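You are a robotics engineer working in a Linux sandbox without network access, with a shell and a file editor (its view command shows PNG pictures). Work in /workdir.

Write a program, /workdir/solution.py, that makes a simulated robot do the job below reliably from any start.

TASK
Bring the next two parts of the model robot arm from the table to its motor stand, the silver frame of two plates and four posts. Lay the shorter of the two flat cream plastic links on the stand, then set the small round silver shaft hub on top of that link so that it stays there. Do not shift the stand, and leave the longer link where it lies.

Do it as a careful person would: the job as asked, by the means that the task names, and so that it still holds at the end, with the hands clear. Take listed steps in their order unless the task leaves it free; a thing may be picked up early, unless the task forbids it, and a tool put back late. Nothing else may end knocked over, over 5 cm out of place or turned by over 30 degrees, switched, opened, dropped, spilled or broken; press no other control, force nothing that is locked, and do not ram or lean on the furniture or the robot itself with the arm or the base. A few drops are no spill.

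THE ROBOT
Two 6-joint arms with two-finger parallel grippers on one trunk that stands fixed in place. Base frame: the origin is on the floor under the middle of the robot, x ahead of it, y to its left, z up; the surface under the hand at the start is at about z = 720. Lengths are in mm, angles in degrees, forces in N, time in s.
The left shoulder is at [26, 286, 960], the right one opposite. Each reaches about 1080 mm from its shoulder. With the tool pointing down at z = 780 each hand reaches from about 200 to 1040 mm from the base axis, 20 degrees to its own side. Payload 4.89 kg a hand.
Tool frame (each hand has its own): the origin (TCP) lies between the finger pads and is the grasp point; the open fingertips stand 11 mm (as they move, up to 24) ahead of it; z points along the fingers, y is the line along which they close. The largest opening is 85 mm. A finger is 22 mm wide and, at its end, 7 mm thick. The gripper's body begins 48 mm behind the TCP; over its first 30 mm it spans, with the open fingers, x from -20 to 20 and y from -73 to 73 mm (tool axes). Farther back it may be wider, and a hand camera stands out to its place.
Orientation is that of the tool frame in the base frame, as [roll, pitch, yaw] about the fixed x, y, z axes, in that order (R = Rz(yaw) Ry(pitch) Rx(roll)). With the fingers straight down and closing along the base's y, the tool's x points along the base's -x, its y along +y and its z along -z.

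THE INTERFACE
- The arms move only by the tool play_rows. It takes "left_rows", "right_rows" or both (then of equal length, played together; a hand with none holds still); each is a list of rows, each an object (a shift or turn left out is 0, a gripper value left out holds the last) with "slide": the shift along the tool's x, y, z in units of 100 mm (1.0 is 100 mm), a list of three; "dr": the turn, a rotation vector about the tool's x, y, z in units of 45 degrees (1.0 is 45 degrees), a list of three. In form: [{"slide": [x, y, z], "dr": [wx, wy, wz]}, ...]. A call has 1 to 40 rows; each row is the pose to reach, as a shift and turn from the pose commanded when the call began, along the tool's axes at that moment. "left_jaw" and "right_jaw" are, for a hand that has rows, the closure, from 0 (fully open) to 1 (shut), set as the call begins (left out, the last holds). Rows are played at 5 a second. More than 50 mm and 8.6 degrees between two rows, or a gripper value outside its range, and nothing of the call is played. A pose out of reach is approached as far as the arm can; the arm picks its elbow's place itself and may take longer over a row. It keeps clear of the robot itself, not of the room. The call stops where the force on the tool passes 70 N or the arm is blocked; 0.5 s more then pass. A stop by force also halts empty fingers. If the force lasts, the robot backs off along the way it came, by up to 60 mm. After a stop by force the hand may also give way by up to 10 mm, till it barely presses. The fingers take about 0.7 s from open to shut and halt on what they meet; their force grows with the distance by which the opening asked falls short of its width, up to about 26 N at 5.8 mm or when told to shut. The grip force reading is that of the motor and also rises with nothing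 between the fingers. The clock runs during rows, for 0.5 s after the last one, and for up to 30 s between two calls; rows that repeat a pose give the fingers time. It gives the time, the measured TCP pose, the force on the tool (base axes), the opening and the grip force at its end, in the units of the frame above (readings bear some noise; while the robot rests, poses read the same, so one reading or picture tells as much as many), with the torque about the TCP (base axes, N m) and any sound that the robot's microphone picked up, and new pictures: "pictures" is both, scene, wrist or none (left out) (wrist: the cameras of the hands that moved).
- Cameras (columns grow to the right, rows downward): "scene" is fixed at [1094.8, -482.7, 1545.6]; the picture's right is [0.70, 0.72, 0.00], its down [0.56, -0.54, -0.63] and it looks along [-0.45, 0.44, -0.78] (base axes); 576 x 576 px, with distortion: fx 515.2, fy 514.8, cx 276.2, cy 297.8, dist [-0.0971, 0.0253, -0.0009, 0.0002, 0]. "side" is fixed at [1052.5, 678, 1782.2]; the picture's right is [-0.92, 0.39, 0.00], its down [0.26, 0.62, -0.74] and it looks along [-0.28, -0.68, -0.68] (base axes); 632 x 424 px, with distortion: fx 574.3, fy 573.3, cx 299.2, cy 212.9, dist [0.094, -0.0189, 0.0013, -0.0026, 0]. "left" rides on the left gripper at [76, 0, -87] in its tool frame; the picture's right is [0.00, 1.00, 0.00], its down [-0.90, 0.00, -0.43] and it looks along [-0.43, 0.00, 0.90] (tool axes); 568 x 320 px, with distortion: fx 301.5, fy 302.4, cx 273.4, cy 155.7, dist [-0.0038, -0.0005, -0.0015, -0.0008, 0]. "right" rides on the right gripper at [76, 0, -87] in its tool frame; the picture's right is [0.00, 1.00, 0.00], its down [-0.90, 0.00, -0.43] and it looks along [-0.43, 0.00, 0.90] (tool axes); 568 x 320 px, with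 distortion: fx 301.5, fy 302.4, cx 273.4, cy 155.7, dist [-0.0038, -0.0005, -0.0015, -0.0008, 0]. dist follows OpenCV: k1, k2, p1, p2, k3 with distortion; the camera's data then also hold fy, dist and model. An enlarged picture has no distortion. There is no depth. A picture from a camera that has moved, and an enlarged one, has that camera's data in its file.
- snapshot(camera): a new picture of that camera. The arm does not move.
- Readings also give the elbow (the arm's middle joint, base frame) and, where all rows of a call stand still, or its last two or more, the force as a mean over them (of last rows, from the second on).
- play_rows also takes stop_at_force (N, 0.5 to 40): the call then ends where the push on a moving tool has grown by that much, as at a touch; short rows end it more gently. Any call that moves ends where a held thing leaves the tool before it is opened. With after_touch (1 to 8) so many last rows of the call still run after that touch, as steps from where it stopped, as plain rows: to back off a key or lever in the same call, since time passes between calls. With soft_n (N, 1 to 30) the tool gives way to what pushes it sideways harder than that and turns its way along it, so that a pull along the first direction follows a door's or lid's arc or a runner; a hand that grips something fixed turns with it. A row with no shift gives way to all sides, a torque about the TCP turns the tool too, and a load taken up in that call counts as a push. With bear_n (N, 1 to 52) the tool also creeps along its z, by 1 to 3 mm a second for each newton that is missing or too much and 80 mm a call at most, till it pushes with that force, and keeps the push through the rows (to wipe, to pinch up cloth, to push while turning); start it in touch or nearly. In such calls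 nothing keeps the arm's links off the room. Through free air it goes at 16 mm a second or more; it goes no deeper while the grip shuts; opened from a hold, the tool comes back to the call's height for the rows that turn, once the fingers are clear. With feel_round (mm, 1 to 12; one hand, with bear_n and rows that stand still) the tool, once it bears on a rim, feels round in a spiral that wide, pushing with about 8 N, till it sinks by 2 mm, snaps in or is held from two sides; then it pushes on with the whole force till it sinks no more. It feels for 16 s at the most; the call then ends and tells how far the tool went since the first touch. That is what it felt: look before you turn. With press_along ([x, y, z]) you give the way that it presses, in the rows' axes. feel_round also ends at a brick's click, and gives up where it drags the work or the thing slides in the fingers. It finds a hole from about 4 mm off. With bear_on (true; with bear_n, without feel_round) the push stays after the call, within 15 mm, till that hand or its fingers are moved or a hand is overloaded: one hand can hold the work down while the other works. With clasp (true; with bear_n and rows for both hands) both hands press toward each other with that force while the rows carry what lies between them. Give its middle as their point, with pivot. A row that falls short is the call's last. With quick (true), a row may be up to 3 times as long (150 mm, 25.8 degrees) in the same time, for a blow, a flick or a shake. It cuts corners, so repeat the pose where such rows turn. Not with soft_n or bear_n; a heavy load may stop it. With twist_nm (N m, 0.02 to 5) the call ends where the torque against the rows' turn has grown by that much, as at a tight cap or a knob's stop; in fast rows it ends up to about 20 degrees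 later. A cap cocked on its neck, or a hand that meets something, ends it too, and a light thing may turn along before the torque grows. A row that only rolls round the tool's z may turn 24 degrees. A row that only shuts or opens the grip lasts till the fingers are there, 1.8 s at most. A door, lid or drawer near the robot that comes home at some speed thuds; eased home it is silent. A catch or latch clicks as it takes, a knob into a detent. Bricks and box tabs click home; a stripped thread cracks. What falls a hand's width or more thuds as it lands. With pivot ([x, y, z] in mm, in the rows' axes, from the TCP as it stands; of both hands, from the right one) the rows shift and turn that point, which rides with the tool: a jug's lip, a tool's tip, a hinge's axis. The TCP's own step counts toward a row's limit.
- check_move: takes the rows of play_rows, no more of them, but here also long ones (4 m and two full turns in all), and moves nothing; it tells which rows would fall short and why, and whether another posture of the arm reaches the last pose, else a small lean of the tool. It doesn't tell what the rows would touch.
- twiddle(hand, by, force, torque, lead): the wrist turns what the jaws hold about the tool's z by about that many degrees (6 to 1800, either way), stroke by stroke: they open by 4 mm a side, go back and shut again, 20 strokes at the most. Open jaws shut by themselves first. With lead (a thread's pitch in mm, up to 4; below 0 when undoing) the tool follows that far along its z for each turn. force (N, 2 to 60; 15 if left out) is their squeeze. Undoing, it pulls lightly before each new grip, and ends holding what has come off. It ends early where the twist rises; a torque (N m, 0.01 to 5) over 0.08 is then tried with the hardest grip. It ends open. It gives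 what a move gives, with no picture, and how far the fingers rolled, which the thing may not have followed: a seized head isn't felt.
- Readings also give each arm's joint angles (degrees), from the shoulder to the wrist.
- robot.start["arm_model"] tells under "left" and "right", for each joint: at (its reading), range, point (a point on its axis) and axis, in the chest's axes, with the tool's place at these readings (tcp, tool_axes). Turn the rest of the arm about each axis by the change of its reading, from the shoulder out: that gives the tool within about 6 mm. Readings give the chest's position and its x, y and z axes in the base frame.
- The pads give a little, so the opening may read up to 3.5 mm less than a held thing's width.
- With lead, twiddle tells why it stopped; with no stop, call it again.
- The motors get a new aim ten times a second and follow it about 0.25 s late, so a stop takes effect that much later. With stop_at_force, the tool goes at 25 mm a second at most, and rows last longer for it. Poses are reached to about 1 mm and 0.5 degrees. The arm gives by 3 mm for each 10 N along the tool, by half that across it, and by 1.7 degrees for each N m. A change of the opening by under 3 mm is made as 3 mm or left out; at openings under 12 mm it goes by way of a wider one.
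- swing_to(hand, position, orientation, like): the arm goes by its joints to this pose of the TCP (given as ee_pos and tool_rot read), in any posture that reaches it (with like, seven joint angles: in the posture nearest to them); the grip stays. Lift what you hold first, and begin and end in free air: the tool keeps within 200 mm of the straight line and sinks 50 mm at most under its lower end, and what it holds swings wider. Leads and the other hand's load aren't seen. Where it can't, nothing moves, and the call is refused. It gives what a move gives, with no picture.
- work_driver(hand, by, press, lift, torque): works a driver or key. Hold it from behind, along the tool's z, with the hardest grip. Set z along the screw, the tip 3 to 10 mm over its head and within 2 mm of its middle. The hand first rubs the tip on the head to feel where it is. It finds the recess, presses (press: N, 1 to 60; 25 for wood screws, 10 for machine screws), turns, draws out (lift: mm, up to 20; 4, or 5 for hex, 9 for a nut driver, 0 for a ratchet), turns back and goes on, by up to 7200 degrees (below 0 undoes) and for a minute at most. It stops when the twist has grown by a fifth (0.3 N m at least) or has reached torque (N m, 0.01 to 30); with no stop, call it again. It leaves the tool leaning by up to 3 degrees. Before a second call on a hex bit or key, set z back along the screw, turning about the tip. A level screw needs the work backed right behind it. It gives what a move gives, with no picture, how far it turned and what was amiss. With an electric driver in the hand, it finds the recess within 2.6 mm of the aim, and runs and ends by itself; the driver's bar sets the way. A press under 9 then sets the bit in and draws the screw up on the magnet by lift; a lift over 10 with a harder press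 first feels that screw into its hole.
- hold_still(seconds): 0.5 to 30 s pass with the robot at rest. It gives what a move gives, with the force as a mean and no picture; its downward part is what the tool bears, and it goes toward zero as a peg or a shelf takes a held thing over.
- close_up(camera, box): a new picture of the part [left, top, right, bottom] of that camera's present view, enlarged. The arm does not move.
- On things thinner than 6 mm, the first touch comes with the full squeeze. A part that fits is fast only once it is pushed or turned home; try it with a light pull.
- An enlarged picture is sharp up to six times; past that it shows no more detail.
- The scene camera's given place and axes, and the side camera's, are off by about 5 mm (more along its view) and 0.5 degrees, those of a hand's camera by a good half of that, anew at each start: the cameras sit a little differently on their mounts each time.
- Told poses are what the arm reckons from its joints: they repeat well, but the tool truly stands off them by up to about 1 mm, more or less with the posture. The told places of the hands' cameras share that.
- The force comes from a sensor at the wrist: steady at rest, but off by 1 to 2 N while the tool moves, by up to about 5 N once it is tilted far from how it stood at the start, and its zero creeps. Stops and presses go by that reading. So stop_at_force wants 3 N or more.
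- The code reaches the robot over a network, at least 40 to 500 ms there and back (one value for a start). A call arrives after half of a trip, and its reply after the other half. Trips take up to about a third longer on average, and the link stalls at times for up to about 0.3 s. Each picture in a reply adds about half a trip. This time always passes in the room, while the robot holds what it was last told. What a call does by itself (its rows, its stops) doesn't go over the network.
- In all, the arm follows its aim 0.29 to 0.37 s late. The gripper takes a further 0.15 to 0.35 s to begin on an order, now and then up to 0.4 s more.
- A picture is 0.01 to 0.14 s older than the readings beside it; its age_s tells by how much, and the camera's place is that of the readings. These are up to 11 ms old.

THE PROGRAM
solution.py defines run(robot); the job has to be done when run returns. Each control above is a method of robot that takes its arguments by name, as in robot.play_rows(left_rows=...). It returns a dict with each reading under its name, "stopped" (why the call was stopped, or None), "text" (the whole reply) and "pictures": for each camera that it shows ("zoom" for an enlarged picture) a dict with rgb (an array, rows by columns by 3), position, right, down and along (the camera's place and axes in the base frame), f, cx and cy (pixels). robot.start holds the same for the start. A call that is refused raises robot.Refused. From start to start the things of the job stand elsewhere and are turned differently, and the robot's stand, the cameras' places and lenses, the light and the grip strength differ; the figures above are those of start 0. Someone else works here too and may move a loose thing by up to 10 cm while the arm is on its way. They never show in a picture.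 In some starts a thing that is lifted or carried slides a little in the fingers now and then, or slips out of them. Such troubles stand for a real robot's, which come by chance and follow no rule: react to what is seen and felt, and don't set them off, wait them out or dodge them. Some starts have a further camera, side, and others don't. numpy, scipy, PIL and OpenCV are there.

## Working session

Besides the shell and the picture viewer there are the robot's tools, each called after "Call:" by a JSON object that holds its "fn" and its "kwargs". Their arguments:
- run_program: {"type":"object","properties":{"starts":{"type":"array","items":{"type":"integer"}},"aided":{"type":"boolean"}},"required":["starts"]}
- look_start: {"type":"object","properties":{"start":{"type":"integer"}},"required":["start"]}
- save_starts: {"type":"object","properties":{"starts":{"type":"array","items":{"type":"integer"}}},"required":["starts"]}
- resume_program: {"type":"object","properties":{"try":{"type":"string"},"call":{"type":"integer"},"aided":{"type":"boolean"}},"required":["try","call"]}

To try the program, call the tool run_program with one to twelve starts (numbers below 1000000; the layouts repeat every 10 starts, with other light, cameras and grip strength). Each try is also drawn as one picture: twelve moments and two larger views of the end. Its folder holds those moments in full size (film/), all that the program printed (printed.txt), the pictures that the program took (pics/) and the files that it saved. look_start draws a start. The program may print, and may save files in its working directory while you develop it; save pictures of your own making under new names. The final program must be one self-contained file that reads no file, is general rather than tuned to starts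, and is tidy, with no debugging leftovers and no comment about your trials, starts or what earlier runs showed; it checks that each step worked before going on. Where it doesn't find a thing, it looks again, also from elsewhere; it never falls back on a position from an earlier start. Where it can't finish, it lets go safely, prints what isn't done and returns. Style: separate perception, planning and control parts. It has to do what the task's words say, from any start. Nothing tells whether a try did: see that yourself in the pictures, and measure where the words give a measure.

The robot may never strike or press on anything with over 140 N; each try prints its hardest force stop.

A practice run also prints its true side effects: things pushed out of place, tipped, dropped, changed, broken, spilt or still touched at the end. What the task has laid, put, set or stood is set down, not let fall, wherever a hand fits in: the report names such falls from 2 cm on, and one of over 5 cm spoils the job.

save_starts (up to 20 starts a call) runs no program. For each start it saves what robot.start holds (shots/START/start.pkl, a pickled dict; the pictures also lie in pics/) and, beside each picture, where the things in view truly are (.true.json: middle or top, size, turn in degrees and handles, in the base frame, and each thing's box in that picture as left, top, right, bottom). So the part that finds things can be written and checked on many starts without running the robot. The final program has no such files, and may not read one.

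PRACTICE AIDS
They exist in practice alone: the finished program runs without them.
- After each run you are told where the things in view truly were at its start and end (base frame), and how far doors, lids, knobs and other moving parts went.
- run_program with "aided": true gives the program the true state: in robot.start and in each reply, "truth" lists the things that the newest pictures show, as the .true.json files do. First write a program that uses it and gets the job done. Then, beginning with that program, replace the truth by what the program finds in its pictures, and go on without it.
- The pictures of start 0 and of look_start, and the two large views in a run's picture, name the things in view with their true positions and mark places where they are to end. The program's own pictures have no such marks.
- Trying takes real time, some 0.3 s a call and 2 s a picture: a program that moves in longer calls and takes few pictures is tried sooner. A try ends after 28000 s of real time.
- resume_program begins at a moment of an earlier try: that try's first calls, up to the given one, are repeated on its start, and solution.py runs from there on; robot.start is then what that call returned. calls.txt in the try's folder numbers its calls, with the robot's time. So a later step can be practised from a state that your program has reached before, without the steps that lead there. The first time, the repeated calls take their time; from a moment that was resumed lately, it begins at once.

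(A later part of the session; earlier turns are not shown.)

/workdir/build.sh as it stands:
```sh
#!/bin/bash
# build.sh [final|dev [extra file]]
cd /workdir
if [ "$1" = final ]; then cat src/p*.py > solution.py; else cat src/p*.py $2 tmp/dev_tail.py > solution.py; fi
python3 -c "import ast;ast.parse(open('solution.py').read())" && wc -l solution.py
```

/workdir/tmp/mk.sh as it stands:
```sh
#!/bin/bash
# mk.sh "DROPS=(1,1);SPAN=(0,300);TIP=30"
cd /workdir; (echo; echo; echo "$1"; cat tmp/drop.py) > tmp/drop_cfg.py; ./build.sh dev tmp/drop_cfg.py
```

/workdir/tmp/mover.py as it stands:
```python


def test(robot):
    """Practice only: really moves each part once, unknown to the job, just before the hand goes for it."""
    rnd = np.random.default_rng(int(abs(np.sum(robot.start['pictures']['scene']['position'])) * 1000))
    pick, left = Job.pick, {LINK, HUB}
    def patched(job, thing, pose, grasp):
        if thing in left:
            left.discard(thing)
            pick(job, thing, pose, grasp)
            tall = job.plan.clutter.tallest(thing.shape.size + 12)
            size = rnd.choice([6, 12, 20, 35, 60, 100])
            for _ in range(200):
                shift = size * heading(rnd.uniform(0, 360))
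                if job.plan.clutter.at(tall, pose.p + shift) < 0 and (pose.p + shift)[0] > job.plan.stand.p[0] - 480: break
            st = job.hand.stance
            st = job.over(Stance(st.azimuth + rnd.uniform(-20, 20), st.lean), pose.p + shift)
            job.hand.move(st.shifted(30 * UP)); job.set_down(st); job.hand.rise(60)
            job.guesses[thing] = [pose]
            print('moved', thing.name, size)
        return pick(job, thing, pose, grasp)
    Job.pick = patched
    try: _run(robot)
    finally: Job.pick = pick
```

Call:
{"fn": "run_program", "kwargs": {"starts": [81,82,84,86,88], "aided": true}}

```text
start 81: the program ran to its end; ended at 46 s after 31 calls; force stops 0; side effects: none; picture: runs/029_start81/film.png
truly, at the start (base frame, mm): short link middle [552.0, 68.0, 728.0], turned -61.0 degrees; motor stand middle [997.0, -46.0, 799.0], turned -98.0 degrees; shaft hub middle [515.0, -59.0, 726.0], turned 30.0 degrees; left outlet box switch middle [776.0, 262.0, 750.0], turned to 10.0 degrees (shut -10.0, open 10.0); power supply plug middle [775.0, 198.0, 757.0], turned -90.0 degrees; power supply cord middle [749.0, 153.0, 735.0]; long link middle [600.0, -321.0, 728.0], turned -90.0 degrees; printed wheel middle [772.0, -152.0, 760.0], turned to 0.0 degrees (shut 0.0, open 360.0); test probe middle [754.0, -260.0, 726.0], turned -90.0 degrees
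truly, at the end (base frame, mm): short link middle [552.0, 68.0, 728.0], turned -61.0 degrees; motor stand middle [997.0, -46.0, 799.0], turned -98.0 degrees; shaft hub middle [515.0, -59.0, 726.0], turned 30.0 degrees; speed knob middle [759.0, -18.0, 752.0], turned to 0.0 degrees (shut 0.0, open 270.0); motor test rig middle [772.0, -80.0, 751.0], turned -90.0 degrees; direction switch middle [789.0, -25.0, 756.0], turned to -0.0 degrees (shut -25.0, open 25.0); printed wheel middle [772.0, -152.0, 760.0], turned to 0.0 degrees (shut 0.0, open 360.0); power supply cord middle [749.0, 153.0, 735.0]; motor return lead middle [798.0, 84.0, 726.0]; black meter lead middle [840.0, -60.0, 732.0]; motor lead middle [827.0, 71.0, 726.0]; USB plug middle [848.0, -98.0, 752.0], turned -96.0 degrees; test button middle [858.0, -2.0, 735.0], slid to -0.0 (shut 0.0, open 2.0); power supply plug middle [775.0, 198.0, 757.0], turned -90.0 degrees; link wire middle [868.0, -39.0, 731.0], turned -96.0 degrees; link wire middle [873.0, -44.0, 731.0], turned -96.0 degrees
truly, parts that move: left outlet box switch turns from -10 (shut) to 10 (open) degrees: 10 at the start, 10 to 10 on the way, 10 at the end; printed wheel turns from 0 (shut) to 360 (open) degrees: 0 at the start, 0 to 0 on the way, 0 at the end; space bar slides from 0 (shut) to 2 (open) mm: -0 at the start, -0 to -0 on the way, -0 at the end; meter dial turns from 0 (shut) to 270 (open) degrees: 0 at the start, 0 to 0 on the way, 0 at the end; enter key slides from 0 (shut) to 2 (open) mm: -0 at the start, -0 to -0 on the way, -0 at the end; speed knob turns from 0 (shut) to 270 (open) degrees: 0 at the start, 0 to 0 on the way, 0 at the end; direction switch turns from -25 (shut) to 25 (open) degrees: -0 at the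 start, -0 to -0 on the way, -0 at the end; test button slides from 0 (shut) to 2 (open) mm: -0 at the start, -0 to -0 on the way, -0 at the end
^
  File "solution.py", line 1581, in w
    t = time.process_time(); out = fn(*a, **k); note('   ', name, show(out, *a), '(%.1fs)' % (time.process_time() - t)); return out
                                   ~~^^^^^^^^^
  File "solution.py", line 931, in grasp
    for grasp, cost in self.grasp_options(thing, pose, delivery):
                       ~~~~~~~~~~~~~~~~~~^^^^^^^^^^^^^^^^^^^^^^^
  File "solution.py", line 947, in grasp_options
    sink = min(pose(hold.centre)[2] - floor - 0.4, hold.width / 2, 13.0)
                    ^^^^^^^^^^^
AttributeError: 'int' object has no attribute 'centre'

start 82: the program ran to its end; ended at 54 s after 31 calls; force stops 0; side effects: none; picture: runs/029_start82/film.png
truly, at the start (base frame, mm): short link middle [533.0, -6.0, 728.0], turned 67.0 degrees; motor stand middle [997.0, -96.0, 799.0], turned -98.0 degrees; shaft hub middle [646.0, 2.0, 726.0], turned -69.0 degrees; left outlet box switch middle [776.0, 212.0, 750.0], turned to 10.0 degrees (shut -10.0, open 10.0); power supply plug middle [775.0, 148.0, 757.0], turned -90.0 degrees; long link middle [600.0, -371.0, 728.0], turned -90.0 degrees; printed wheel middle [772.0, -202.0, 760.0], turned to 0.0 degrees (shut 0.0, open 360.0); power supply cord middle [749.0, 103.0, 735.0]; test probe middle [754.0, -310.0, 726.0], turned -90.0 degrees; motor test rig middle [772.0, -130.0, 751.0], turned -90.0 degrees; speed knob middle [759.0, -68.0, 752.0], turned to 0.0 degrees (shut 0.0, open 270.0); direction switch middle [789.0, -75.0, 756.0], turned to -0.0 degrees (shut -25.0, open 25.0); USB plug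 middle [848.0, -148.0, 752.0], turned -96.0 degrees; USB cable middle [862.0, -279.0, 735.0]; wire connector middle [980.0, -180.0, 881.0], turned -102.0 degrees; black meter lead middle [840.0, -110.0, 732.0]
truly, at the end (base frame, mm): short link middle [533.0, -6.0, 728.0], turned 67.0 degrees; motor stand middle [997.0, -96.0, 799.0], turned -98.0 degrees; shaft hub middle [646.0, 2.0, 726.0], turned -69.0 degrees; speed knob middle [759.0, -68.0, 752.0], turned to 0.0 degrees (shut 0.0, open 270.0); motor test rig middle [772.0, -130.0, 751.0], turned -90.0 degrees; printed wheel middle [772.0, -202.0, 760.0], turned to 0.0 degrees (shut 0.0, open 360.0); direction switch middle [789.0, -75.0, 756.0], turned to -0.0 degrees (shut -25.0, open 25.0); long link middle [600.0, -371.0, 728.0], turned -90.0 degrees; black meter lead middle [840.0, -110.0, 732.0]; USB plug middle [848.0, -148.0, 752.0], turned -96.0 degrees; motor return lead middle [798.0, 34.0, 726.0]; power supply cord middle [749.0, 103.0, 735.0]; test probe middle [754.0, -310.0, 726.0], turned -90.0 degrees; motor lead middle [827.0, 21.0, 726.0]; test button middle [858.0, -52.0, 735.0], slid to -0.0 (shut 0.0, open 2.0); link wire middle [868.0, -89.0, 731.0], turned -96.0 degrees
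truly, parts that move: left outlet box switch turns from -10 (shut) to 10 (open) degrees: 10 at the start, 10 to 10 on the way, 10 at the end; printed wheel turns from 0 (shut) to 360 (open) degrees: 0 at the start, 0 to 0 on the way, 0 at the end; speed knob turns from 0 (shut) to 270 (open) degrees: 0 at the start, 0 to 0 on the way, 0 at the end; direction switch turns from -25 (shut) to 25 (open) degrees: -0 at the start, -0 to -0 on the way, -0 at the end; meter dial turns from 0 (shut) to 270 (open) degrees: 0 at the start, 0 to 0 on the way, 0 at the end; space bar slides from 0 (shut) to 2 (open) mm: -0 at the start, -0 to -0 on the way, -0 at the end; test button slides from 0 (shut) to 2 (open) mm: -0 at the start, -0 to -0 on the way, -0 at the end; voltage trimmer turns from 0 (shut) to 240 (open) degrees: 120 at the start, 120 to 120 on the way, 120 at the end
^
  File "solution.py", line 1581, in w
    t = time.process_time(); out = fn(*a, **k); note('   ', name, show(out, *a), '(%.1fs)' % (time.process_time() - t)); return out
                                   ~~^^^^^^^^^
  File "solution.py", line 931, in grasp
    for grasp, cost in self.grasp_options(thing, pose, delivery):
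                       ~~~~~~~~~~~~~~~~~~^^^^^^^^^^^^^^^^^^^^^^^
  File "solution.py", line 947, in grasp_options
    sink = min(pose(hold.centre)[2] - floor - 0.4, hold.width / 2, 13.0)
                    ^^^^^^^^^^^
AttributeError: 'int' object has no attribute 'centre'

start 84: the program ran to its end; ended at 57 s after 31 calls; force stops 0; side effects: none; picture: runs/029_start84/film.png
truly, at the start (base frame, mm): short link middle [573.0, -262.0, 728.0], turned 141.0 degrees; motor stand middle [997.0, -146.0, 799.0], turned -98.0 degrees; shaft hub middle [619.0, -167.0, 726.0], turned 2.0 degrees; long link middle [600.0, -421.0, 728.0], turned -90.0 degrees; test probe middle [754.0, -360.0, 726.0], turned -90.0 degrees; printed wheel middle [772.0, -252.0, 760.0], turned to 0.0 degrees (shut 0.0, open 360.0); power supply plug middle [775.0, 98.0, 757.0], turned -90.0 degrees; left outlet box switch middle [776.0, 162.0, 750.0], turned to 10.0 degrees (shut -10.0, open 10.0); power supply cord middle [749.0, 53.0, 735.0]; red meter lead middle [840.0, -515.0, 726.0]
truly, at the end (base frame, mm): short link middle [573.0, -262.0, 728.0], turned 141.0 degrees; motor stand middle [997.0, -146.0, 799.0], turned -98.0 degrees; shaft hub middle [619.0, -167.0, 726.0], turned 2.0 degrees; long link middle [600.0, -421.0, 728.0], turned -90.0 degrees; test probe middle [754.0, -360.0, 726.0], turned -90.0 degrees; printed wheel middle [772.0, -252.0, 760.0], turned to 0.0 degrees (shut 0.0, open 360.0); USB cable middle [862.0, -329.0, 735.0]; motor test rig middle [772.0, -180.0, 751.0], turned -90.0 degrees; red meter lead middle [840.0, -515.0, 726.0]; USB plug middle [848.0, -197.0, 752.0], turned -96.0 degrees; speed knob middle [759.0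, -118.0, 752.0], turned to 0.0 degrees (shut 0.0, open 270.0); direction switch middle [789.0, -125.0, 756.0], turned to -0.0 degrees (shut -25.0, open 25.0); black meter lead middle [840.0, -160.0, 732.0]; meter dial middle [940.0, -346.0, 755.0], turned to 0.0 degrees (shut 0.0, open 270.0); multimeter middle [958.0, -344.0, 741.0], turned -86.0 degrees; link wire middle [873.0, -144.0, 731.0], turned -96.0 degrees
truly, parts that move: printed wheel turns from 0 (shut) to 360 (open) degrees: 0 at the start, 0 to 0 on the way, 0 at the end; left outlet box switch turns from -10 (shut) to 10 (open) degrees: 10 at the start, 10 to 10 on the way, 10 at the end; meter dial turns from 0 (shut) to 270 (open) degrees: 0 at the start, 0 to 0 on the way, 0 at the end; space bar slides from 0 (shut) to 2 (open) mm: -0 at the start, -0 to -0 on the way, -0 at the end; speed knob turns from 0 (shut) to 270 (open) degrees: 0 at the start, 0 to 0 on the way, 0 at the end; direction switch turns from -25 (shut) to 25 (open) degrees: -0 at the start, -0 to -0 on the way, -0 at the end; test button slides from 0 (shut) to 2 (open) mm: -0 at the start, -0 to -0 on the way, -0 at the end; voltage trimmer turns from 0 (shut) to 240 (open) degrees: 120 at the start, 120 to 120 on the way, 120 at the end
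^
  File "solution.py", line 1581, in w
    t = time.process_time(); out = fn(*a, **k); note('   ', name, show(out, *a), '(%.1fs)' % (time.process_time() - t)); return out
                                   ~~^^^^^^^^^
  File "solution.py", line 931, in grasp
    for grasp, cost in self.grasp_options(thing, pose, delivery):
                       ~~~~~~~~~~~~~~~~~~^^^^^^^^^^^^^^^^^^^^^^^
  File "solution.py", line 947, in grasp_options
    sink = min(pose(hold.centre)[2] - floor - 0.4, hold.width / 2, 13.0)
                    ^^^^^^^^^^^
AttributeError: 'int' object has no attribute 'centre'

start 86: the program ran to its end; ended at 51 s after 31 calls; force stops 0; side effects: none; picture: runs/029_start86/film.png
truly, at the start (base frame, mm): short link middle [629.0, -202.0, 728.0], turned -58.0 degrees; motor stand middle [997.0, -96.0, 799.0], turned -98.0 degrees; shaft hub middle [562.0, 63.0, 726.0], turned -109.0 degrees; power supply plug middle [775.0, 148.0, 757.0], turned -90.0 degrees; long link middle [600.0, -371.0, 728.0], turned -90.0 degrees; power supply cord middle [749.0, 103.0, 735.0]; printed wheel middle [772.0, -202.0, 760.0], turned to 0.0 degrees (shut 0.0, open 360.0); left outlet box switch middle [776.0, 212.0, 750.0], turned to 10.0 degrees (shut -10.0, open 10.0); test probe middle [754.0, -310.0, 726.0], turned -90.0 degrees; motor test rig middle [772.0, -130.0, 751.0], turned -90.0 degrees; motor return lead middle [798.0, 34.0, 726.0]; speed knob middle [759.0, -68.0, 752.0], turned to 0.0 degrees (shut 0.0, open 270.0); direction switch middle [789.0, -75.0, 756.0], turned to -0.0 degrees (shut -25.0, open 25.0); USB plug middle [848.0, -148.0, 752.0], turned -96.0 degrees; motor lead middle [827.0, 21.0, 726.0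]; USB cable middle [862.0, -279.0, 735.0]
truly, at the end (base frame, mm): short link middle [629.0, -202.0, 728.0], turned -58.0 degrees; motor stand middle [997.0, -96.0, 799.0], turned -98.0 degrees; shaft hub middle [562.0, 63.0, 726.0], turned -109.0 degrees; test probe middle [754.0, -310.0, 726.0], turned -90.0 degrees; long link middle [600.0, -371.0, 728.0], turned -90.0 degrees; printed wheel middle [772.0, -202.0, 760.0], turned to 0.0 degrees (shut 0.0, open 360.0); USB cable middle [862.0, -279.0, 735.0]; motor test rig middle [772.0, -130.0, 751.0], turned -90.0 degrees; USB plug middle [848.0, -148.0, 752.0], turned -96.0 degrees; speed knob middle [759.0, -68.0, 752.0], turned to 0.0 degrees (shut 0.0, open 270.0); direction switch middle [789.0, -75.0, 756.0], turned to -0.0 degrees (shut -25.0, open 25.0); red meter lead middle [840.0, -465.0, 726.0]; black meter lead middle [840.0, -110.0, 732.0]; meter dial middle [940.0, -296.0, 755.0], turned to 0.0 degrees (shut 0.0, open 270.0); link wire middle [873.0, -94.0, 731.0], turned -96.0 degrees; link wire middle [868.0, -89.0, 731.0], turned -96.0 degrees
truly, parts that move: printed wheel turns from 0 (shut) to 360 (open) degrees: 0 at the start, 0 to 0 on the way, 0 at the end; left outlet box switch turns from -10 (shut) to 10 (open) degrees: 10 at the start, 10 to 10 on the way, 10 at the end; speed knob turns from 0 (shut) to 270 (open) degrees: 0 at the start, 0 to 0 on the way, 0 at the end; direction switch turns from -25 (shut) to 25 (open) degrees: -0 at the start, -0 to -0 on the way, -0 at the end; meter dial turns from 0 (shut) to 270 (open) degrees: 0 at the start, 0 to 0 on the way, 0 at the end; space bar slides from 0 (shut) to 2 (open) mm: -0 at the start, -0 to -0 on the way, -0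 at the end; test button slides from 0 (shut) to 2 (open) mm: -0 at the start, -0 to -0 on the way, -0 at the end; voltage trimmer turns from 0 (shut) to 240 (open) degrees: 120 at the start, 120 to 120 on the way, 120 at the end
^
  File "solution.py", line 1581, in w
    t = time.process_time(); out = fn(*a, **k); note('   ', name, show(out, *a), '(%.1fs)' % (time.process_time() - t)); return out
                                   ~~^^^^^^^^^
  File "solution.py", line 931, in grasp
    for grasp, cost in self.grasp_options(thing, pose, delivery):
                       ~~~~~~~~~~~~~~~~~~^^^^^^^^^^^^^^^^^^^^^^^
  File "solution.py", line 947, in grasp_options
    sink = min(pose(hold.centre)[2] - floor - 0.4, hold.width / 2, 13.0)
                    ^^^^^^^^^^^
AttributeError: 'int' object has no attribute 'centre'

start 88: the program ran to its end; ended at 47 s after 31 calls; force stops 0; side effects: none; picture: runs/029_start88/film.png
truly, at the start (base frame, mm): short link middle [624.0, -209.0, 728.0], turned 52.0 degrees; motor stand middle [997.0, -146.0, 799.0], turned -98.0 degrees; shaft hub middle [517.0, -12.0, 726.0], turned 30.0 degrees; printed wheel middle [772.0, -252.0, 760.0], turned to 0.0 degrees (shut 0.0, open 360.0); long link middle [600.0, -421.0, 728.0], turned -90.0 degrees; test probe middle [754.0, -360.0, 726.0], turned -90.0 degrees; motor test rig middle [772.0, -180.0, 751.0], turned -90.0 degrees; USB cable middle [862.0, -329.0, 735.0]; USB plug middle [848.0, -198.0, 752.0], turned -96.0 degrees; wire connector middle [980.0, -230.0, 881.0], turned -102.0 degrees; speed knob middle [759.0, -118.0, 752.0], turned to 0.0 degrees (shut 0.0, open 270.0); direction switch middle [789.0, -125.0, 756.0], turned to -0.0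 degrees (shut -25.0, open 25.0); power supply plug middle [775.0, 98.0, 757.0], turned -90.0 degrees; red meter lead middle [840.0, -515.0, 726.0]; meter dial middle [940.0, -346.0, 755.0], turned to 0.0 degrees (shut 0.0, open 270.0); black meter lead middle [840.0, -160.0, 732.0]
truly, at the end (base frame, mm): short link middle [624.0, -209.0, 728.0], turned 52.0 degrees; motor stand middle [997.0, -146.0, 799.0], turned -98.0 degrees; shaft hub middle [517.0, -12.0, 726.0], turned 30.0 degrees; printed wheel middle [772.0, -252.0, 760.0], turned to 0.0 degrees (shut 0.0, open 360.0); test probe middle [754.0, -360.0, 726.0], turned -90.0 degrees; long link middle [600.0, -421.0, 728.0], turned -90.0 degrees; motor test rig middle [772.0, -180.0, 751.0], turned -90.0 degrees; USB cable middle [862.0, -329.0, 735.0]; speed knob middle [759.0, -118.0, 752.0], turned to 0.0 degrees (shut 0.0, open 270.0); USB plug middle [848.0, -198.0, 752.0], turned -96.0 degrees; direction switch middle [789.0, -125.0, 756.0], turned to -0.0 degrees (shut -25.0, open 25.0); black meter lead middle [840.0, -160.0, 732.0]; red meter lead middle [840.0, -515.0, 726.0]; link wire middle [868.0, -139.0, 731.0], turned -96.0 degrees; link wire middle [873.0, -144.0, 731.0], turned -96.0 degrees; link wire middle [877.0, -149.0, 731.0], turned -96.0 degrees
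truly, parts that move: printed wheel turns from 0 (shut) to 360 (open) degrees: 0 at the start, 0 to 0 on the way, 0 at the end; speed knob turns from 0 (shut) to 270 (open) degrees: 0 at the start, 0 to 0 on the way, 0 at the end; direction switch turns from -25 (shut) to 25 (open) degrees: -0 at the start, -0 to -0 on the way, -0 at the end; meter dial turns from 0 (shut) to 270 (open) degrees: 0 at the start, 0 to 0 on the way, 0 at the end; space bar slides from 0 (shut) to 2 (open) mm: -0 at the start, -0 to -0 on the way, -0 at the end; test button slides from 0 (shut) to 2 (open) mm: -0 at the start, -0 to -0 on the way, -0 at the end; left outlet box switch turns from -10 (shut) to 10 (open) degrees: 10 at the start, 10 to 10 on the way, 10 at the end; voltage trimmer turns from 0 (shut) to 240 (open) degrees: 120 at the start, 120 to 120 on the way, 120 at the end
^
  File "solution.py", line 1581, in w
    t = time.process_time(); out = fn(*a, **k); note('   ', name, show(out, *a), '(%.1fs)' % (time.process_time() - t)); return out
                                   ~~^^^^^^^^^
  File "solution.py", line 931, in grasp
    for grasp, cost in self.grasp_options(thing, pose, delivery):
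                       ~~~~~~~~~~~~~~~~~~^^^^^^^^^^^^^^^^^^^^^^^
  File "solution.py", line 947, in grasp_options
    sink = min(pose(hold.centre)[2] - floor - 0.4, hold.width / 2, 13.0)
                    ^^^^^^^^^^^
AttributeError: 'int' object has no attribute 'centre'
```

```bash
cd /workdir && sed -i 's/\bTIP\b/WOBBLE/g' tmp/drop.py tmp/mk.sh && tmp/mk.sh "DROPS=(2,1);SPAN=(300,450);WOBBLE=40"; grep -n "^DROPS\|^TIP\|^SPAN" solution.py
```

```text
1600 solution.py
831:TIP = Hold(np.array([END_X - 2, 0, LINK_THICKNESS / 2]), 2 * END_RADIUS + 2, Y, 45)
1509:DROPS=(2,1);SPAN=(300,450);WOBBLE=40
```

Call:
{"fn": "run_program", "kwargs": {"starts": [81,84,86,88], "aided": true}}

```text
start 81: the program ran to its end; ended at 381 s after 220 calls; force stops 0; side effects: none; picture: runs/030_start81/film.png
truly, at the start (base frame, mm): short link middle [552.0, 68.0, 728.0], turned -61.0 degrees; motor stand middle [997.0, -46.0, 799.0], turned -98.0 degrees; shaft hub middle [515.0, -59.0, 726.0], turned 30.0 degrees; left outlet box switch middle [776.0, 262.0, 750.0], turned to 10.0 degrees (shut -10.0, open 10.0); power supply plug middle [775.0, 198.0, 757.0], turned -90.0 degrees; power supply cord middle [749.0, 153.0, 735.0]; long link middle [600.0, -321.0, 728.0], turned -90.0 degrees; printed wheel middle [772.0, -152.0, 760.0], turned to 0.0 degrees (shut 0.0, open 360.0); test probe middle [754.0, -260.0, 726.0], turned -90.0 degrees
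truly, at the end (base frame, mm): short link middle [994.0, -50.0, 887.0], turned -120.0 degrees; motor stand middle [997.0, -46.0, 799.0], turned -98.0 degrees; shaft hub middle [1011.0, -21.0, 902.0], turned 38.0 degrees; long link middle [600.0, -321.0, 728.0], turned -90.0 degrees; printed wheel middle [772.0, -152.0, 760.0], turned to 0.0 degrees (shut 0.0, open 360.0); test probe middle [754.0, -260.0, 726.0], turned -90.0 degrees; motor test rig middle [772.0, -80.0, 751.0], turned -90.0 degrees; speed knob middle [759.0, -18.0, 752.0], turned to 0.0 degrees (shut 0.0, open 270.0)
truly, parts that move: left outlet box switch turns from -10 (shut) to 10 (open) degrees: 10 at the start, 10 to 10 on the way, 10 at the end; printed wheel turns from 0 (shut) to 360 (open) degrees: 0 at the start, 0 to 0 on the way, 0 at the end; space bar slides from 0 (shut) to 2 (open) mm: -0 at the start, -0 to -0 on the way, -0 at the end; meter dial turns from 0 (shut) to 270 (open) degrees: 0 at the start, 0 to 0 on the way, 0 at the end; enter key slides from 0 (shut) to 2 (open) mm: -0 at the start, -0 to -0 on the way, -0 at the end; speed knob turns from 0 (shut) to 270 (open) degrees: 0 at the start, 0 to 0 on the way, 0 at the end; direction switch turns from -25 (shut) to 25 (open) degrees: -0 at the start, -0 to -0 on the way, -0 at the end; test button slides from 0 (shut) to 2 (open) mm: -0 at the start, -0 to -0 on the way, -0 at the end
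dropped short link -> [([561.0, 69.0, 728.0], -103.0, 0)]
Trying again: drop.
dropped short link -> [([638.0, 43.0, 728.0], -115.0, 0)]
Trying again: drop.
dropped shaft hub -> [([611.0, -65.0, 726.0], 38.0, 0)]
Trying again: drop.
Done: the short link lies on the stand and the shaft hub stands on it.

start 84: the program ran to its end; ended at 489 s after 228 calls; force stops 0; side effects: none; picture: runs/030_start84/film.png
truly, at the start (base frame, mm): short link middle [573.0, -262.0, 728.0], turned 141.0 degrees; motor stand middle [997.0, -146.0, 799.0], turned -98.0 degrees; shaft hub middle [619.0, -167.0, 726.0], turned 2.0 degrees; long link middle [600.0, -421.0, 728.0], turned -90.0 degrees; test probe middle [754.0, -360.0, 726.0], turned -90.0 degrees; printed wheel middle [772.0, -252.0, 760.0], turned to 0.0 degrees (shut 0.0, open 360.0); power supply plug middle [775.0, 98.0, 757.0], turned -90.0 degrees; left outlet box switch middle [776.0, 162.0, 750.0], turned to 10.0 degrees (shut -10.0, open 10.0); power supply cord middle [749.0, 53.0, 735.0]; red meter lead middle [840.0, -515.0, 726.0]
truly, at the end (base frame, mm): short link middle [1000.0, -141.0, 887.0], turned 65.0 degrees; motor stand middle [997.0, -146.0, 799.0], turned -98.0 degrees; shaft hub middle [986.0, -171.0, 902.0], turned -4.0 degrees; printed wheel middle [772.0, -252.0, 760.0], turned to 0.0 degrees (shut 0.0, open 360.0); speed knob middle [759.0, -118.0, 752.0], turned to 0.0 degrees (shut 0.0, open 270.0); long link middle [600.0, -421.0, 728.0], turned -90.0 degrees; motor test rig middle [772.0, -180.0, 751.0], turned -90.0 degrees; direction switch middle [789.0, -125.0, 756.0], turned to -0.0 degrees (shut -25.0, open 25.0); test probe middle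 [754.0, -360.0, 726.0], turned -90.0 degrees; USB plug middle [848.0, -197.0, 752.0], turned -96.0 degrees; wire connector middle [980.0, -230.0, 881.0], turned -102.0 degrees; black meter lead middle [840.0, -160.0, 732.0]
truly, parts that move: printed wheel turns from 0 (shut) to 360 (open) degrees: 0 at the start, 0 to 0 on the way, 0 at the end; left outlet box switch turns from -10 (shut) to 10 (open) degrees: 10 at the start, 10 to 10 on the way, 10 at the end; meter dial turns from 0 (shut) to 270 (open) degrees: 0 at the start, 0 to 0 on the way, 0 at the end; space bar slides from 0 (shut) to 2 (open) mm: -0 at the start, -0 to -0 on the way, -0 at the end; speed knob turns from 0 (shut) to 270 (open) degrees: 0 at the start, 0 to 0 on the way, 0 at the end; direction switch turns from -25 (shut) to 25 (open) degrees: -0 at the start, -0 to -0 on the way, -0 at the end; test button slides from 0 (shut) to 2 (open) mm: -0 at the start, -0 to -0 on the way, -0 at the end; voltage trimmer turns from 0 (shut) to 240 (open) degrees: 120 at the start, 120 to 120 on the way, 120 at the end
dropped short link -> [([616.0, -255.0, 728.0], 61.0, 0)]
Trying again: drop.
dropped short link -> [([616.0, -254.0, 728.0], 62.0, 0)]
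Trying again: drop.
dropped shaft hub -> [([635.0, -169.0, 726.0], -4.0, 0)]
Trying again: drop.
Done: the short link lies on the stand and the shaft hub stands on it.

start 86: the program ran to its end; ended at 528 s after 292 calls; force stops 0; side effects: none; picture: runs/030_start86/film.png
truly, at the start (base frame, mm): short link middle [629.0, -202.0, 728.0], turned -58.0 degrees; motor stand middle [997.0, -96.0, 799.0], turned -98.0 degrees; shaft hub middle [562.0, 63.0, 726.0], turned -109.0 degrees; power supply plug middle [775.0, 148.0, 757.0], turned -90.0 degrees; long link middle [600.0, -371.0, 728.0], turned -90.0 degrees; power supply cord middle [749.0, 103.0, 735.0]; printed wheel middle [772.0, -202.0, 760.0], turned to 0.0 degrees (shut 0.0, open 360.0); left outlet box switch middle [776.0, 212.0, 750.0], turned to 10.0 degrees (shut -10.0, open 10.0); test probe middle [754.0, -310.0, 726.0], turned -90.0 degrees; motor test rig middle [772.0, -130.0, 751.0], turned -90.0 degrees; motor return lead middle [798.0, 34.0, 726.0]; speed knob middle [759.0, -68.0, 752.0], turned to 0.0 degrees (shut 0.0, open 270.0); direction switch middle [789.0, -75.0, 756.0], turned to -0.0 degrees (shut -25.0, open 25.0); USB plug middle [848.0, -148.0, 752.0], turned -96.0 degrees; motor lead middle [827.0, 21.0, 726.0]; USB cable middle [862.0, -279.0, 735.0]
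truly, at the end (base frame, mm): short link middle [995.0, -101.0, 887.0], turned -115.0 degrees; motor stand middle [997.0, -96.0, 799.0], turned -98.0 degrees; shaft hub middle [1010.0, -71.0, 902.0], turned -95.0 degrees; printed wheel middle [772.0, -202.0, 760.0], turned to 0.0 degrees (shut 0.0, open 360.0); long link middle [600.0, -371.0, 728.0], turned -90.0 degrees; test probe middle [754.0, -310.0, 726.0], turned -90.0 degrees; motor test rig middle [772.0, -130.0, 751.0], turned -90.0 degrees; speed knob middle [759.0, -68.0, 752.0], turned to 0.0 degrees (shut 0.0, open 270.0); direction switch middle [789.0, -75.0, 756.0], turned to -0.0 degrees (shut -25.0, open 25.0); USB plug middle [848.0, -148.0, 752.0], turned -96.0 degrees; wire connector middle [980.0, -180.0, 881.0], turned -102.0 degrees; USB cable middle [862.0, -279.0, 735.0]
truly, parts that move: printed wheel turns from 0 (shut) to 360 (open) degrees: 0 at the start, 0 to 0 on the way, 0 at the end; left outlet box switch turns from -10 (shut) to 10 (open) degrees: 10 at the start, 10 to 10 on the way, 10 at the end; speed knob turns from 0 (shut) to 270 (open) degrees: 0 at the start, 0 to 0 on the way, 0 at the end; direction switch turns from -25 (shut) to 25 (open) degrees: -0 at the start, -0 to -0 on the way, -0 at the end; meter dial turns from 0 (shut) to 270 (open) degrees: 0 at the start, 0 to 0 on the way, 0 at the end; space bar slides from 0 (shut) to 2 (open) mm: -0 at the start, -0 to -0 on the way, -0 at the end; test button slides from 0 (shut) to 2 (open) mm: -0 at the start, -0 to -0 on the way, -0 at the end; voltage trimmer turns from 0 (shut) to 240 (open) degrees: 120 at the start, 120 to 120 on the way, 120 at the end
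Trying again: the part slipped out of the fingers.
dropped short link -> [([623.0, -204.0, 728.0], -110.0, 0)]
Trying again: drop.
Trying again: the part slipped out of the fingers.
Trying again: the part slipped out of the fingers.
dropped shaft hub -> [([693.0, -1.0, 726.0], -110.0, 0)]
Trying again: drop.
Done: the short link lies on the stand and the shaft hub stands on it.

start 88: the program ran to its end; ended at 449 s after 261 calls; force stops 0; side effects: none; picture: runs/030_start88/film.png
truly, at the start (base frame, mm): short link middle [624.0, -209.0, 728.0], turned 52.0 degrees; motor stand middle [997.0, -146.0, 799.0], turned -98.0 degrees; shaft hub middle [517.0, -12.0, 726.0], turned 30.0 degrees; printed wheel middle [772.0, -252.0, 760.0], turned to 0.0 degrees (shut 0.0, open 360.0); long link middle [600.0, -421.0, 728.0], turned -90.0 degrees; test probe middle [754.0, -360.0, 726.0], turned -90.0 degrees; motor test rig middle [772.0, -180.0, 751.0], turned -90.0 degrees; USB cable middle [862.0, -329.0, 735.0]; USB plug middle [848.0, -198.0, 752.0], turned -96.0 degrees; wire connector middle [980.0, -230.0, 881.0], turned -102.0 degrees; speed knob middle [759.0, -118.0, 752.0], turned to 0.0 degrees (shut 0.0, open 270.0); direction switch middle [789.0, -125.0, 756.0], turned to -0.0 degrees (shut -25.0, open 25.0); power supply plug middle [775.0, 98.0, 757.0], turned -90.0 degrees; red meter lead middle [840.0, -515.0, 726.0]; meter dial middle [940.0, -346.0, 755.0], turned to 0.0 degrees (shut 0.0, open 270.0); black meter lead middle [840.0, -160.0, 732.0]
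truly, at the end (base frame, mm): short link middle [996.0, -149.0, 887.0], turned -115.0 degrees; motor stand middle [997.0, -146.0, 799.0], turned -98.0 degrees; shaft hub middle [1010.0, -120.0, 902.0], turned 41.0 degrees; printed wheel middle [772.0, -252.0, 760.0], turned to 0.0 degrees (shut 0.0, open 360.0); speed knob middle [759.0, -118.0, 752.0], turned to 0.0 degrees (shut 0.0, open 270.0); long link middle [600.0, -421.0, 728.0], turned -90.0 degrees; motor test rig middle [772.0, -180.0, 751.0], turned -90.0 degrees; direction switch middle [789.0, -125.0, 756.0], turned to -0.0 degrees (shut -25.0, open 25.0); test probe middle [754.0, -360.0, 726.0], turned -90.0 degrees; USB plug middle [848.0, -198.0, 752.0], turned -96.0 degrees; wire connector middle [980.0, -230.0, 881.0], turned -102.0 degrees; black meter lead middle [840.0, -160.0, 732.0]
truly, parts that move: printed wheel turns from 0 (shut) to 360 (open) degrees: 0 at the start, 0 to 0 on the way, 0 at the end; speed knob turns from 0 (shut) to 270 (open) degrees: 0 at the start, 0 to 0 on the way, 0 at the end; direction switch turns from -25 (shut) to 25 (open) degrees: -0 at the start, -0 to -0 on the way, -0 at the end; meter dial turns from 0 (shut) to 270 (open) degrees: 0 at the start, 0 to 0 on the way, 0 at the end; space bar slides from 0 (shut) to 2 (open) mm: -0 at the start, -0 to -0 on the way, -0 at the end; test button slides from 0 (shut) to 2 (open) mm: -0 at the start, -0 to -0 on the way, -0 at the end; left outlet box switch turns from -10 (shut) to 10 (open) degrees: 10 at the start, 10 to 10 on the way, 10 at the end; voltage trimmer turns from 0 (shut) to 240 (open) degrees: 120 at the start, 120 to 120 on the way, 120 at the end
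dropped short link -> [([623.0, -209.0, 728.0], 65.0, 0)]
Trying again: drop.
dropped short link -> [([642.0, -220.0, 727.0], 40.0, 174)]
Trying again: drop.
dropped shaft hub -> [([650.0, -62.0, 726.0], 42.0, 0)]
Trying again: drop.
Done: the short link lies on the stand and the shaft hub stands on it.
```

```bash
cd /workdir; ./build.sh dev tmp/mover.py
```

```text
1586 solution.py
```

Call:
{"fn": "run_program", "kwargs": {"starts": [83,85,87], "aided": true}}

```text
start 83: the program ran to its end; ended at 320 s after 166 calls; force stops 0; side effects: none; picture: runs/031_start83/film.png
truly, at the start (base frame, mm): short link middle [457.0, -64.0, 728.0], turned 107.0 degrees; motor stand middle [947.0, -146.0, 799.0], turned -98.0 degrees; shaft hub middle [459.0, 134.0, 726.0], turned 92.0 degrees; left outlet box switch middle [726.0, 162.0, 750.0], turned to 10.0 degrees (shut -10.0, open 10.0); power supply plug middle [725.0, 98.0, 757.0], turned -90.0 degrees; printed wheel middle [722.0, -252.0, 760.0], turned to 0.0 degrees (shut 0.0, open 360.0); speed knob middle [709.0, -118.0, 752.0], turned to 0.0 degrees (shut 0.0, open 270.0); motor test rig middle [722.0, -180.0, 751.0], turned -90.0 degrees; direction switch middle [739.0, -125.0, 756.0], turned to -0.0 degrees (shut -25.0, open 25.0); power supply cord middle [699.0, 53.0, 735.0]; long link middle [550.0, -421.0, 728.0], turned -90.0 degrees; USB plug middle [798.0, -198.0, 752.0], turned -96.0 degrees; test probe middle [704.0, -360.0, 726.0], turned -90.0 degrees; black meter lead middle [790.0, -160.0, 732.0]; motor return lead middle [748.0, -16.0, 726.0]; power supply middle [892.0, 121.0, 745.0], turned -128.0 degrees
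truly, at the end (base frame, mm): short link middle [949.0, -139.0, 887.0], turned 75.0 degrees; motor stand middle [947.0, -146.0, 799.0], turned -98.0 degrees; shaft hub middle [941.0, -170.0, 902.0], turned 100.0 degrees; printed wheel middle [722.0, -252.0, 760.0], turned to 0.0 degrees (shut 0.0, open 360.0); speed knob middle [709.0, -118.0, 752.0], turned to 0.0 degrees (shut 0.0, open 270.0); motor test rig middle [722.0, -180.0, 751.0], turned -90.0 degrees; direction switch middle [739.0, -125.0, 756.0], turned to -0.0 degrees (shut -25.0, open 25.0); wire connector middle [930.0, -230.0, 881.0], turned -102.0 degrees; USB plug middle [798.0, -198.0, 752.0], turned -96.0 degrees; test probe middle [704.0, -360.0, 726.0], turned -90.0 degrees; long link middle [550.0, -421.0, 728.0], turned -90.0 degrees; black meter lead middle [790.0, -160.0, 732.0]; USB cable middle [812.0, -329.0, 735.0]; link wire middle [818.0, -139.0, 731.0], turned -96.0 degrees; link wire middle [823.0, -144.0, 731.0], turned -96.0 degrees; link wire middle [827.0, -149.0, 731.0], turned -96.0 degrees
truly, parts that move: left outlet box switch turns from -10 (shut) to 10 (open) degrees: 10 at the start, 10 to 10 on the way, 10 at the end; printed wheel turns from 0 (shut) to 360 (open) degrees: 0 at the start, 0 to 0 on the way, 0 at the end; speed knob turns from 0 (shut) to 270 (open) degrees: 0 at the start, 0 to 0 on the way, 0 at the end; direction switch turns from -25 (shut) to 25 (open) degrees: -0 at the start, -0 to -0 on the way, -0 at the end; test button slides from 0 (shut) to 2 (open) mm: -0 at the start, -0 to -0 on the way, -0 at the end; meter dial turns from 0 (shut) to 270 (open) degrees: 0 at the start, 0 to 0 on the way, 0 at the end; space bar slides from 0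 (shut) to 2 (open) mm: -0 at the start, -0 to -0 on the way, -0 at the end; voltage trimmer turns from 0 (shut) to 240 (open) degrees: 120 at the start, 120 to 120 on the way, 120 at the end
moved short link 20
Trying again: the fingers didn't close on the short link.
moved shaft hub 100
Trying again: the shaft hub is no longer where it was.
Done: the short link lies on the stand and the shaft hub stands on it.

start 85: the program ran to its end; ended at 179 s after 112 calls; force stops 0; side effects: none; picture: runs/031_start85/film.png
truly, at the start (base frame, mm): short link middle [601.0, -144.0, 728.0], turned -127.0 degrees; motor stand middle [1047.0, -146.0, 799.0], turned -98.0 degrees; shaft hub middle [707.0, -13.0, 726.0], turned -149.0 degrees; power supply plug middle [825.0, 98.0, 757.0], turned -90.0 degrees; left outlet box switch middle [826.0, 162.0, 750.0], turned to 10.0 degrees (shut -10.0, open 10.0); long link middle [650.0, -421.0, 728.0], turned -90.0 degrees; printed wheel middle [822.0, -252.0, 760.0], turned to 0.0 degrees (shut 0.0, open 360.0); power supply cord middle [799.0, 53.0, 735.0]
truly, at the end (base frame, mm): short link middle [1043.0, -149.0, 887.0], turned -131.0 degrees; motor stand middle [1047.0, -146.0, 799.0], turned -98.0 degrees; shaft hub middle [1064.0, -124.0, 902.0], turned -148.0 degrees; printed wheel middle [822.0, -252.0, 760.0], turned to 0.0 degrees (shut 0.0, open 360.0); long link middle [650.0, -421.0, 728.0], turned -90.0 degrees; speed knob middle [809.0, -118.0, 752.0], turned to 0.0 degrees (shut 0.0, open 270.0); motor test rig middle [822.0, -180.0, 751.0], turned -90.0 degrees; direction switch middle [839.0, -125.0, 756.0], turned to -0.0 degrees (shut -25.0, open 25.0); test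 probe middle [804.0, -360.0, 726.0], turned -90.0 degrees
truly, parts that move: left outlet box switch turns from -10 (shut) to 10 (open) degrees: 10 at the start, 10 to 10 on the way, 10 at the end; printed wheel turns from 0 (shut) to 360 (open) degrees: 0 at the start, 0 to 0 on the way, 0 at the end; meter dial turns from 0 (shut) to 270 (open) degrees: 0 at the start, 0 to 0 on the way, 0 at the end; direction switch turns from -25 (shut) to 25 (open) degrees: -0 at the start, -0 to -0 on the way, -0 at the end; speed knob turns from 0 (shut) to 270 (open) degrees: 0 at the start, 0 to 0 on the way, 0 at the end; test button slides from 0 (shut) to 2 (open) mm: -0 at the start, -0 to -0 on the way, -0 at the end; voltage trimmer turns from 0 (shut) to 240 (open) degrees: 120 at the start, 120 to 120 on the way, 120 at the end; tweezers leg turns from 0 (shut) to 4 (open) degrees: -0 at the start, -0 to -0 on the way, -0 at the end
moved short link 12
Trying again: the short link is no longer where it was.
moved shaft hub 6
Done: the short link lies on the stand and the shaft hub stands on it.

start 87: the program ran to its end; ended at 258 s after 163 calls; force stops 0; side effects: none; picture: runs/031_start87/film.png
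truly, at the start (base frame, mm): short link middle [603.0, -87.0, 728.0], turned 63.0 degrees; motor stand middle [997.0, -146.0, 799.0], turned -98.0 degrees; shaft hub middle [652.0, 26.0, 726.0], turned -79.0 degrees; power supply plug middle [775.0, 98.0, 757.0], turned -90.0 degrees; left outlet box switch middle [776.0, 162.0, 750.0], turned to 10.0 degrees (shut -10.0, open 10.0); printed wheel middle [772.0, -252.0, 760.0], turned to 0.0 degrees (shut 0.0, open 360.0); power supply cord middle [749.0, 53.0, 735.0]; long link middle [600.0, -421.0, 728.0], turned -90.0 degrees; test probe middle [754.0, -360.0, 726.0], turned -90.0 degrees; wire connector middle [980.0, -230.0, 881.0], turned -102.0 degrees; USB cable middle [862.0, -329.0, 735.0]; motor test rig middle [772.0, -180.0, 751.0], turned -90.0 degrees; USB plug middle [848.0, -198.0, 752.0], turned -96.0 degrees; motor return lead middle [798.0, -16.0, 726.0]; speed knob middle [759.0, -118.0, 752.0], turned to 0.0 degrees (shut 0.0, open 270.0); direction switch middle [789.0, -125.0, 756.0], turned to -0.0 degrees (shut -25.0, open 25.0)
truly, at the end (base frame, mm): short link middle [1000.0, -141.0, 887.0], turned 65.0 degrees; motor stand middle [997.0, -146.0, 799.0], turned -98.0 degrees; shaft hub middle [986.0, -172.0, 902.0], turned -91.0 degrees; printed wheel middle [772.0, -252.0, 760.0], turned to 0.0 degrees (shut 0.0, open 360.0); speed knob middle [759.0, -118.0, 752.0], turned to 0.0 degrees (shut 0.0, open 270.0); motor test rig middle [772.0, -180.0, 751.0], turned -90.0 degrees; long link middle [600.0, -421.0, 728.0], turned -90.0 degrees; direction switch middle [789.0, -125.0, 756.0], turned to -0.0 degrees (shut -25.0, open 25.0); test probe middle [754.0, -360.0, 726.0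], turned -90.0 degrees; USB plug middle [848.0, -198.0, 752.0], turned -96.0 degrees; wire connector middle [980.0, -230.0, 881.0], turned -102.0 degrees; black meter lead middle [840.0, -160.0, 732.0]
truly, parts that move: left outlet box switch turns from -10 (shut) to 10 (open) degrees: 10 at the start, 10 to 10 on the way, 10 at the end; printed wheel turns from 0 (shut) to 360 (open) degrees: 0 at the start, 0 to 0 on the way, 0 at the end; speed knob turns from 0 (shut) to 270 (open) degrees: 0 at the start, 0 to 0 on the way, 0 at the end; direction switch turns from -25 (shut) to 25 (open) degrees: -0 at the start, -0 to -0 on the way, -0 at the end; meter dial turns from 0 (shut) to 270 (open) degrees: 0 at the start, 0 to 0 on the way, 0 at the end; space bar slides from 0 (shut) to 2 (open) mm: -0 at the start, -0 to -0 on the way, -0 at the end; test button slides from 0 (shut) to 2 (open) mm: -0 at the start, -0 to -0 on the way, -0 at the end; voltage trimmer turns from 0 (shut) to 240 (open) degrees: 120 at the start, 120 to 120 on the way, 120 at the end
Trying again: the part slipped out of the fingers.
moved shaft hub 100
Trying again: the shaft hub is no longer where it was.
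Done: the short link lies on the stand and the shaft hub stands on it.
```

```bash
cd /workdir && ./build.sh final && cmp solution.py final_v4.py && echo identical
```

```text
1506 solution.py
identical
```

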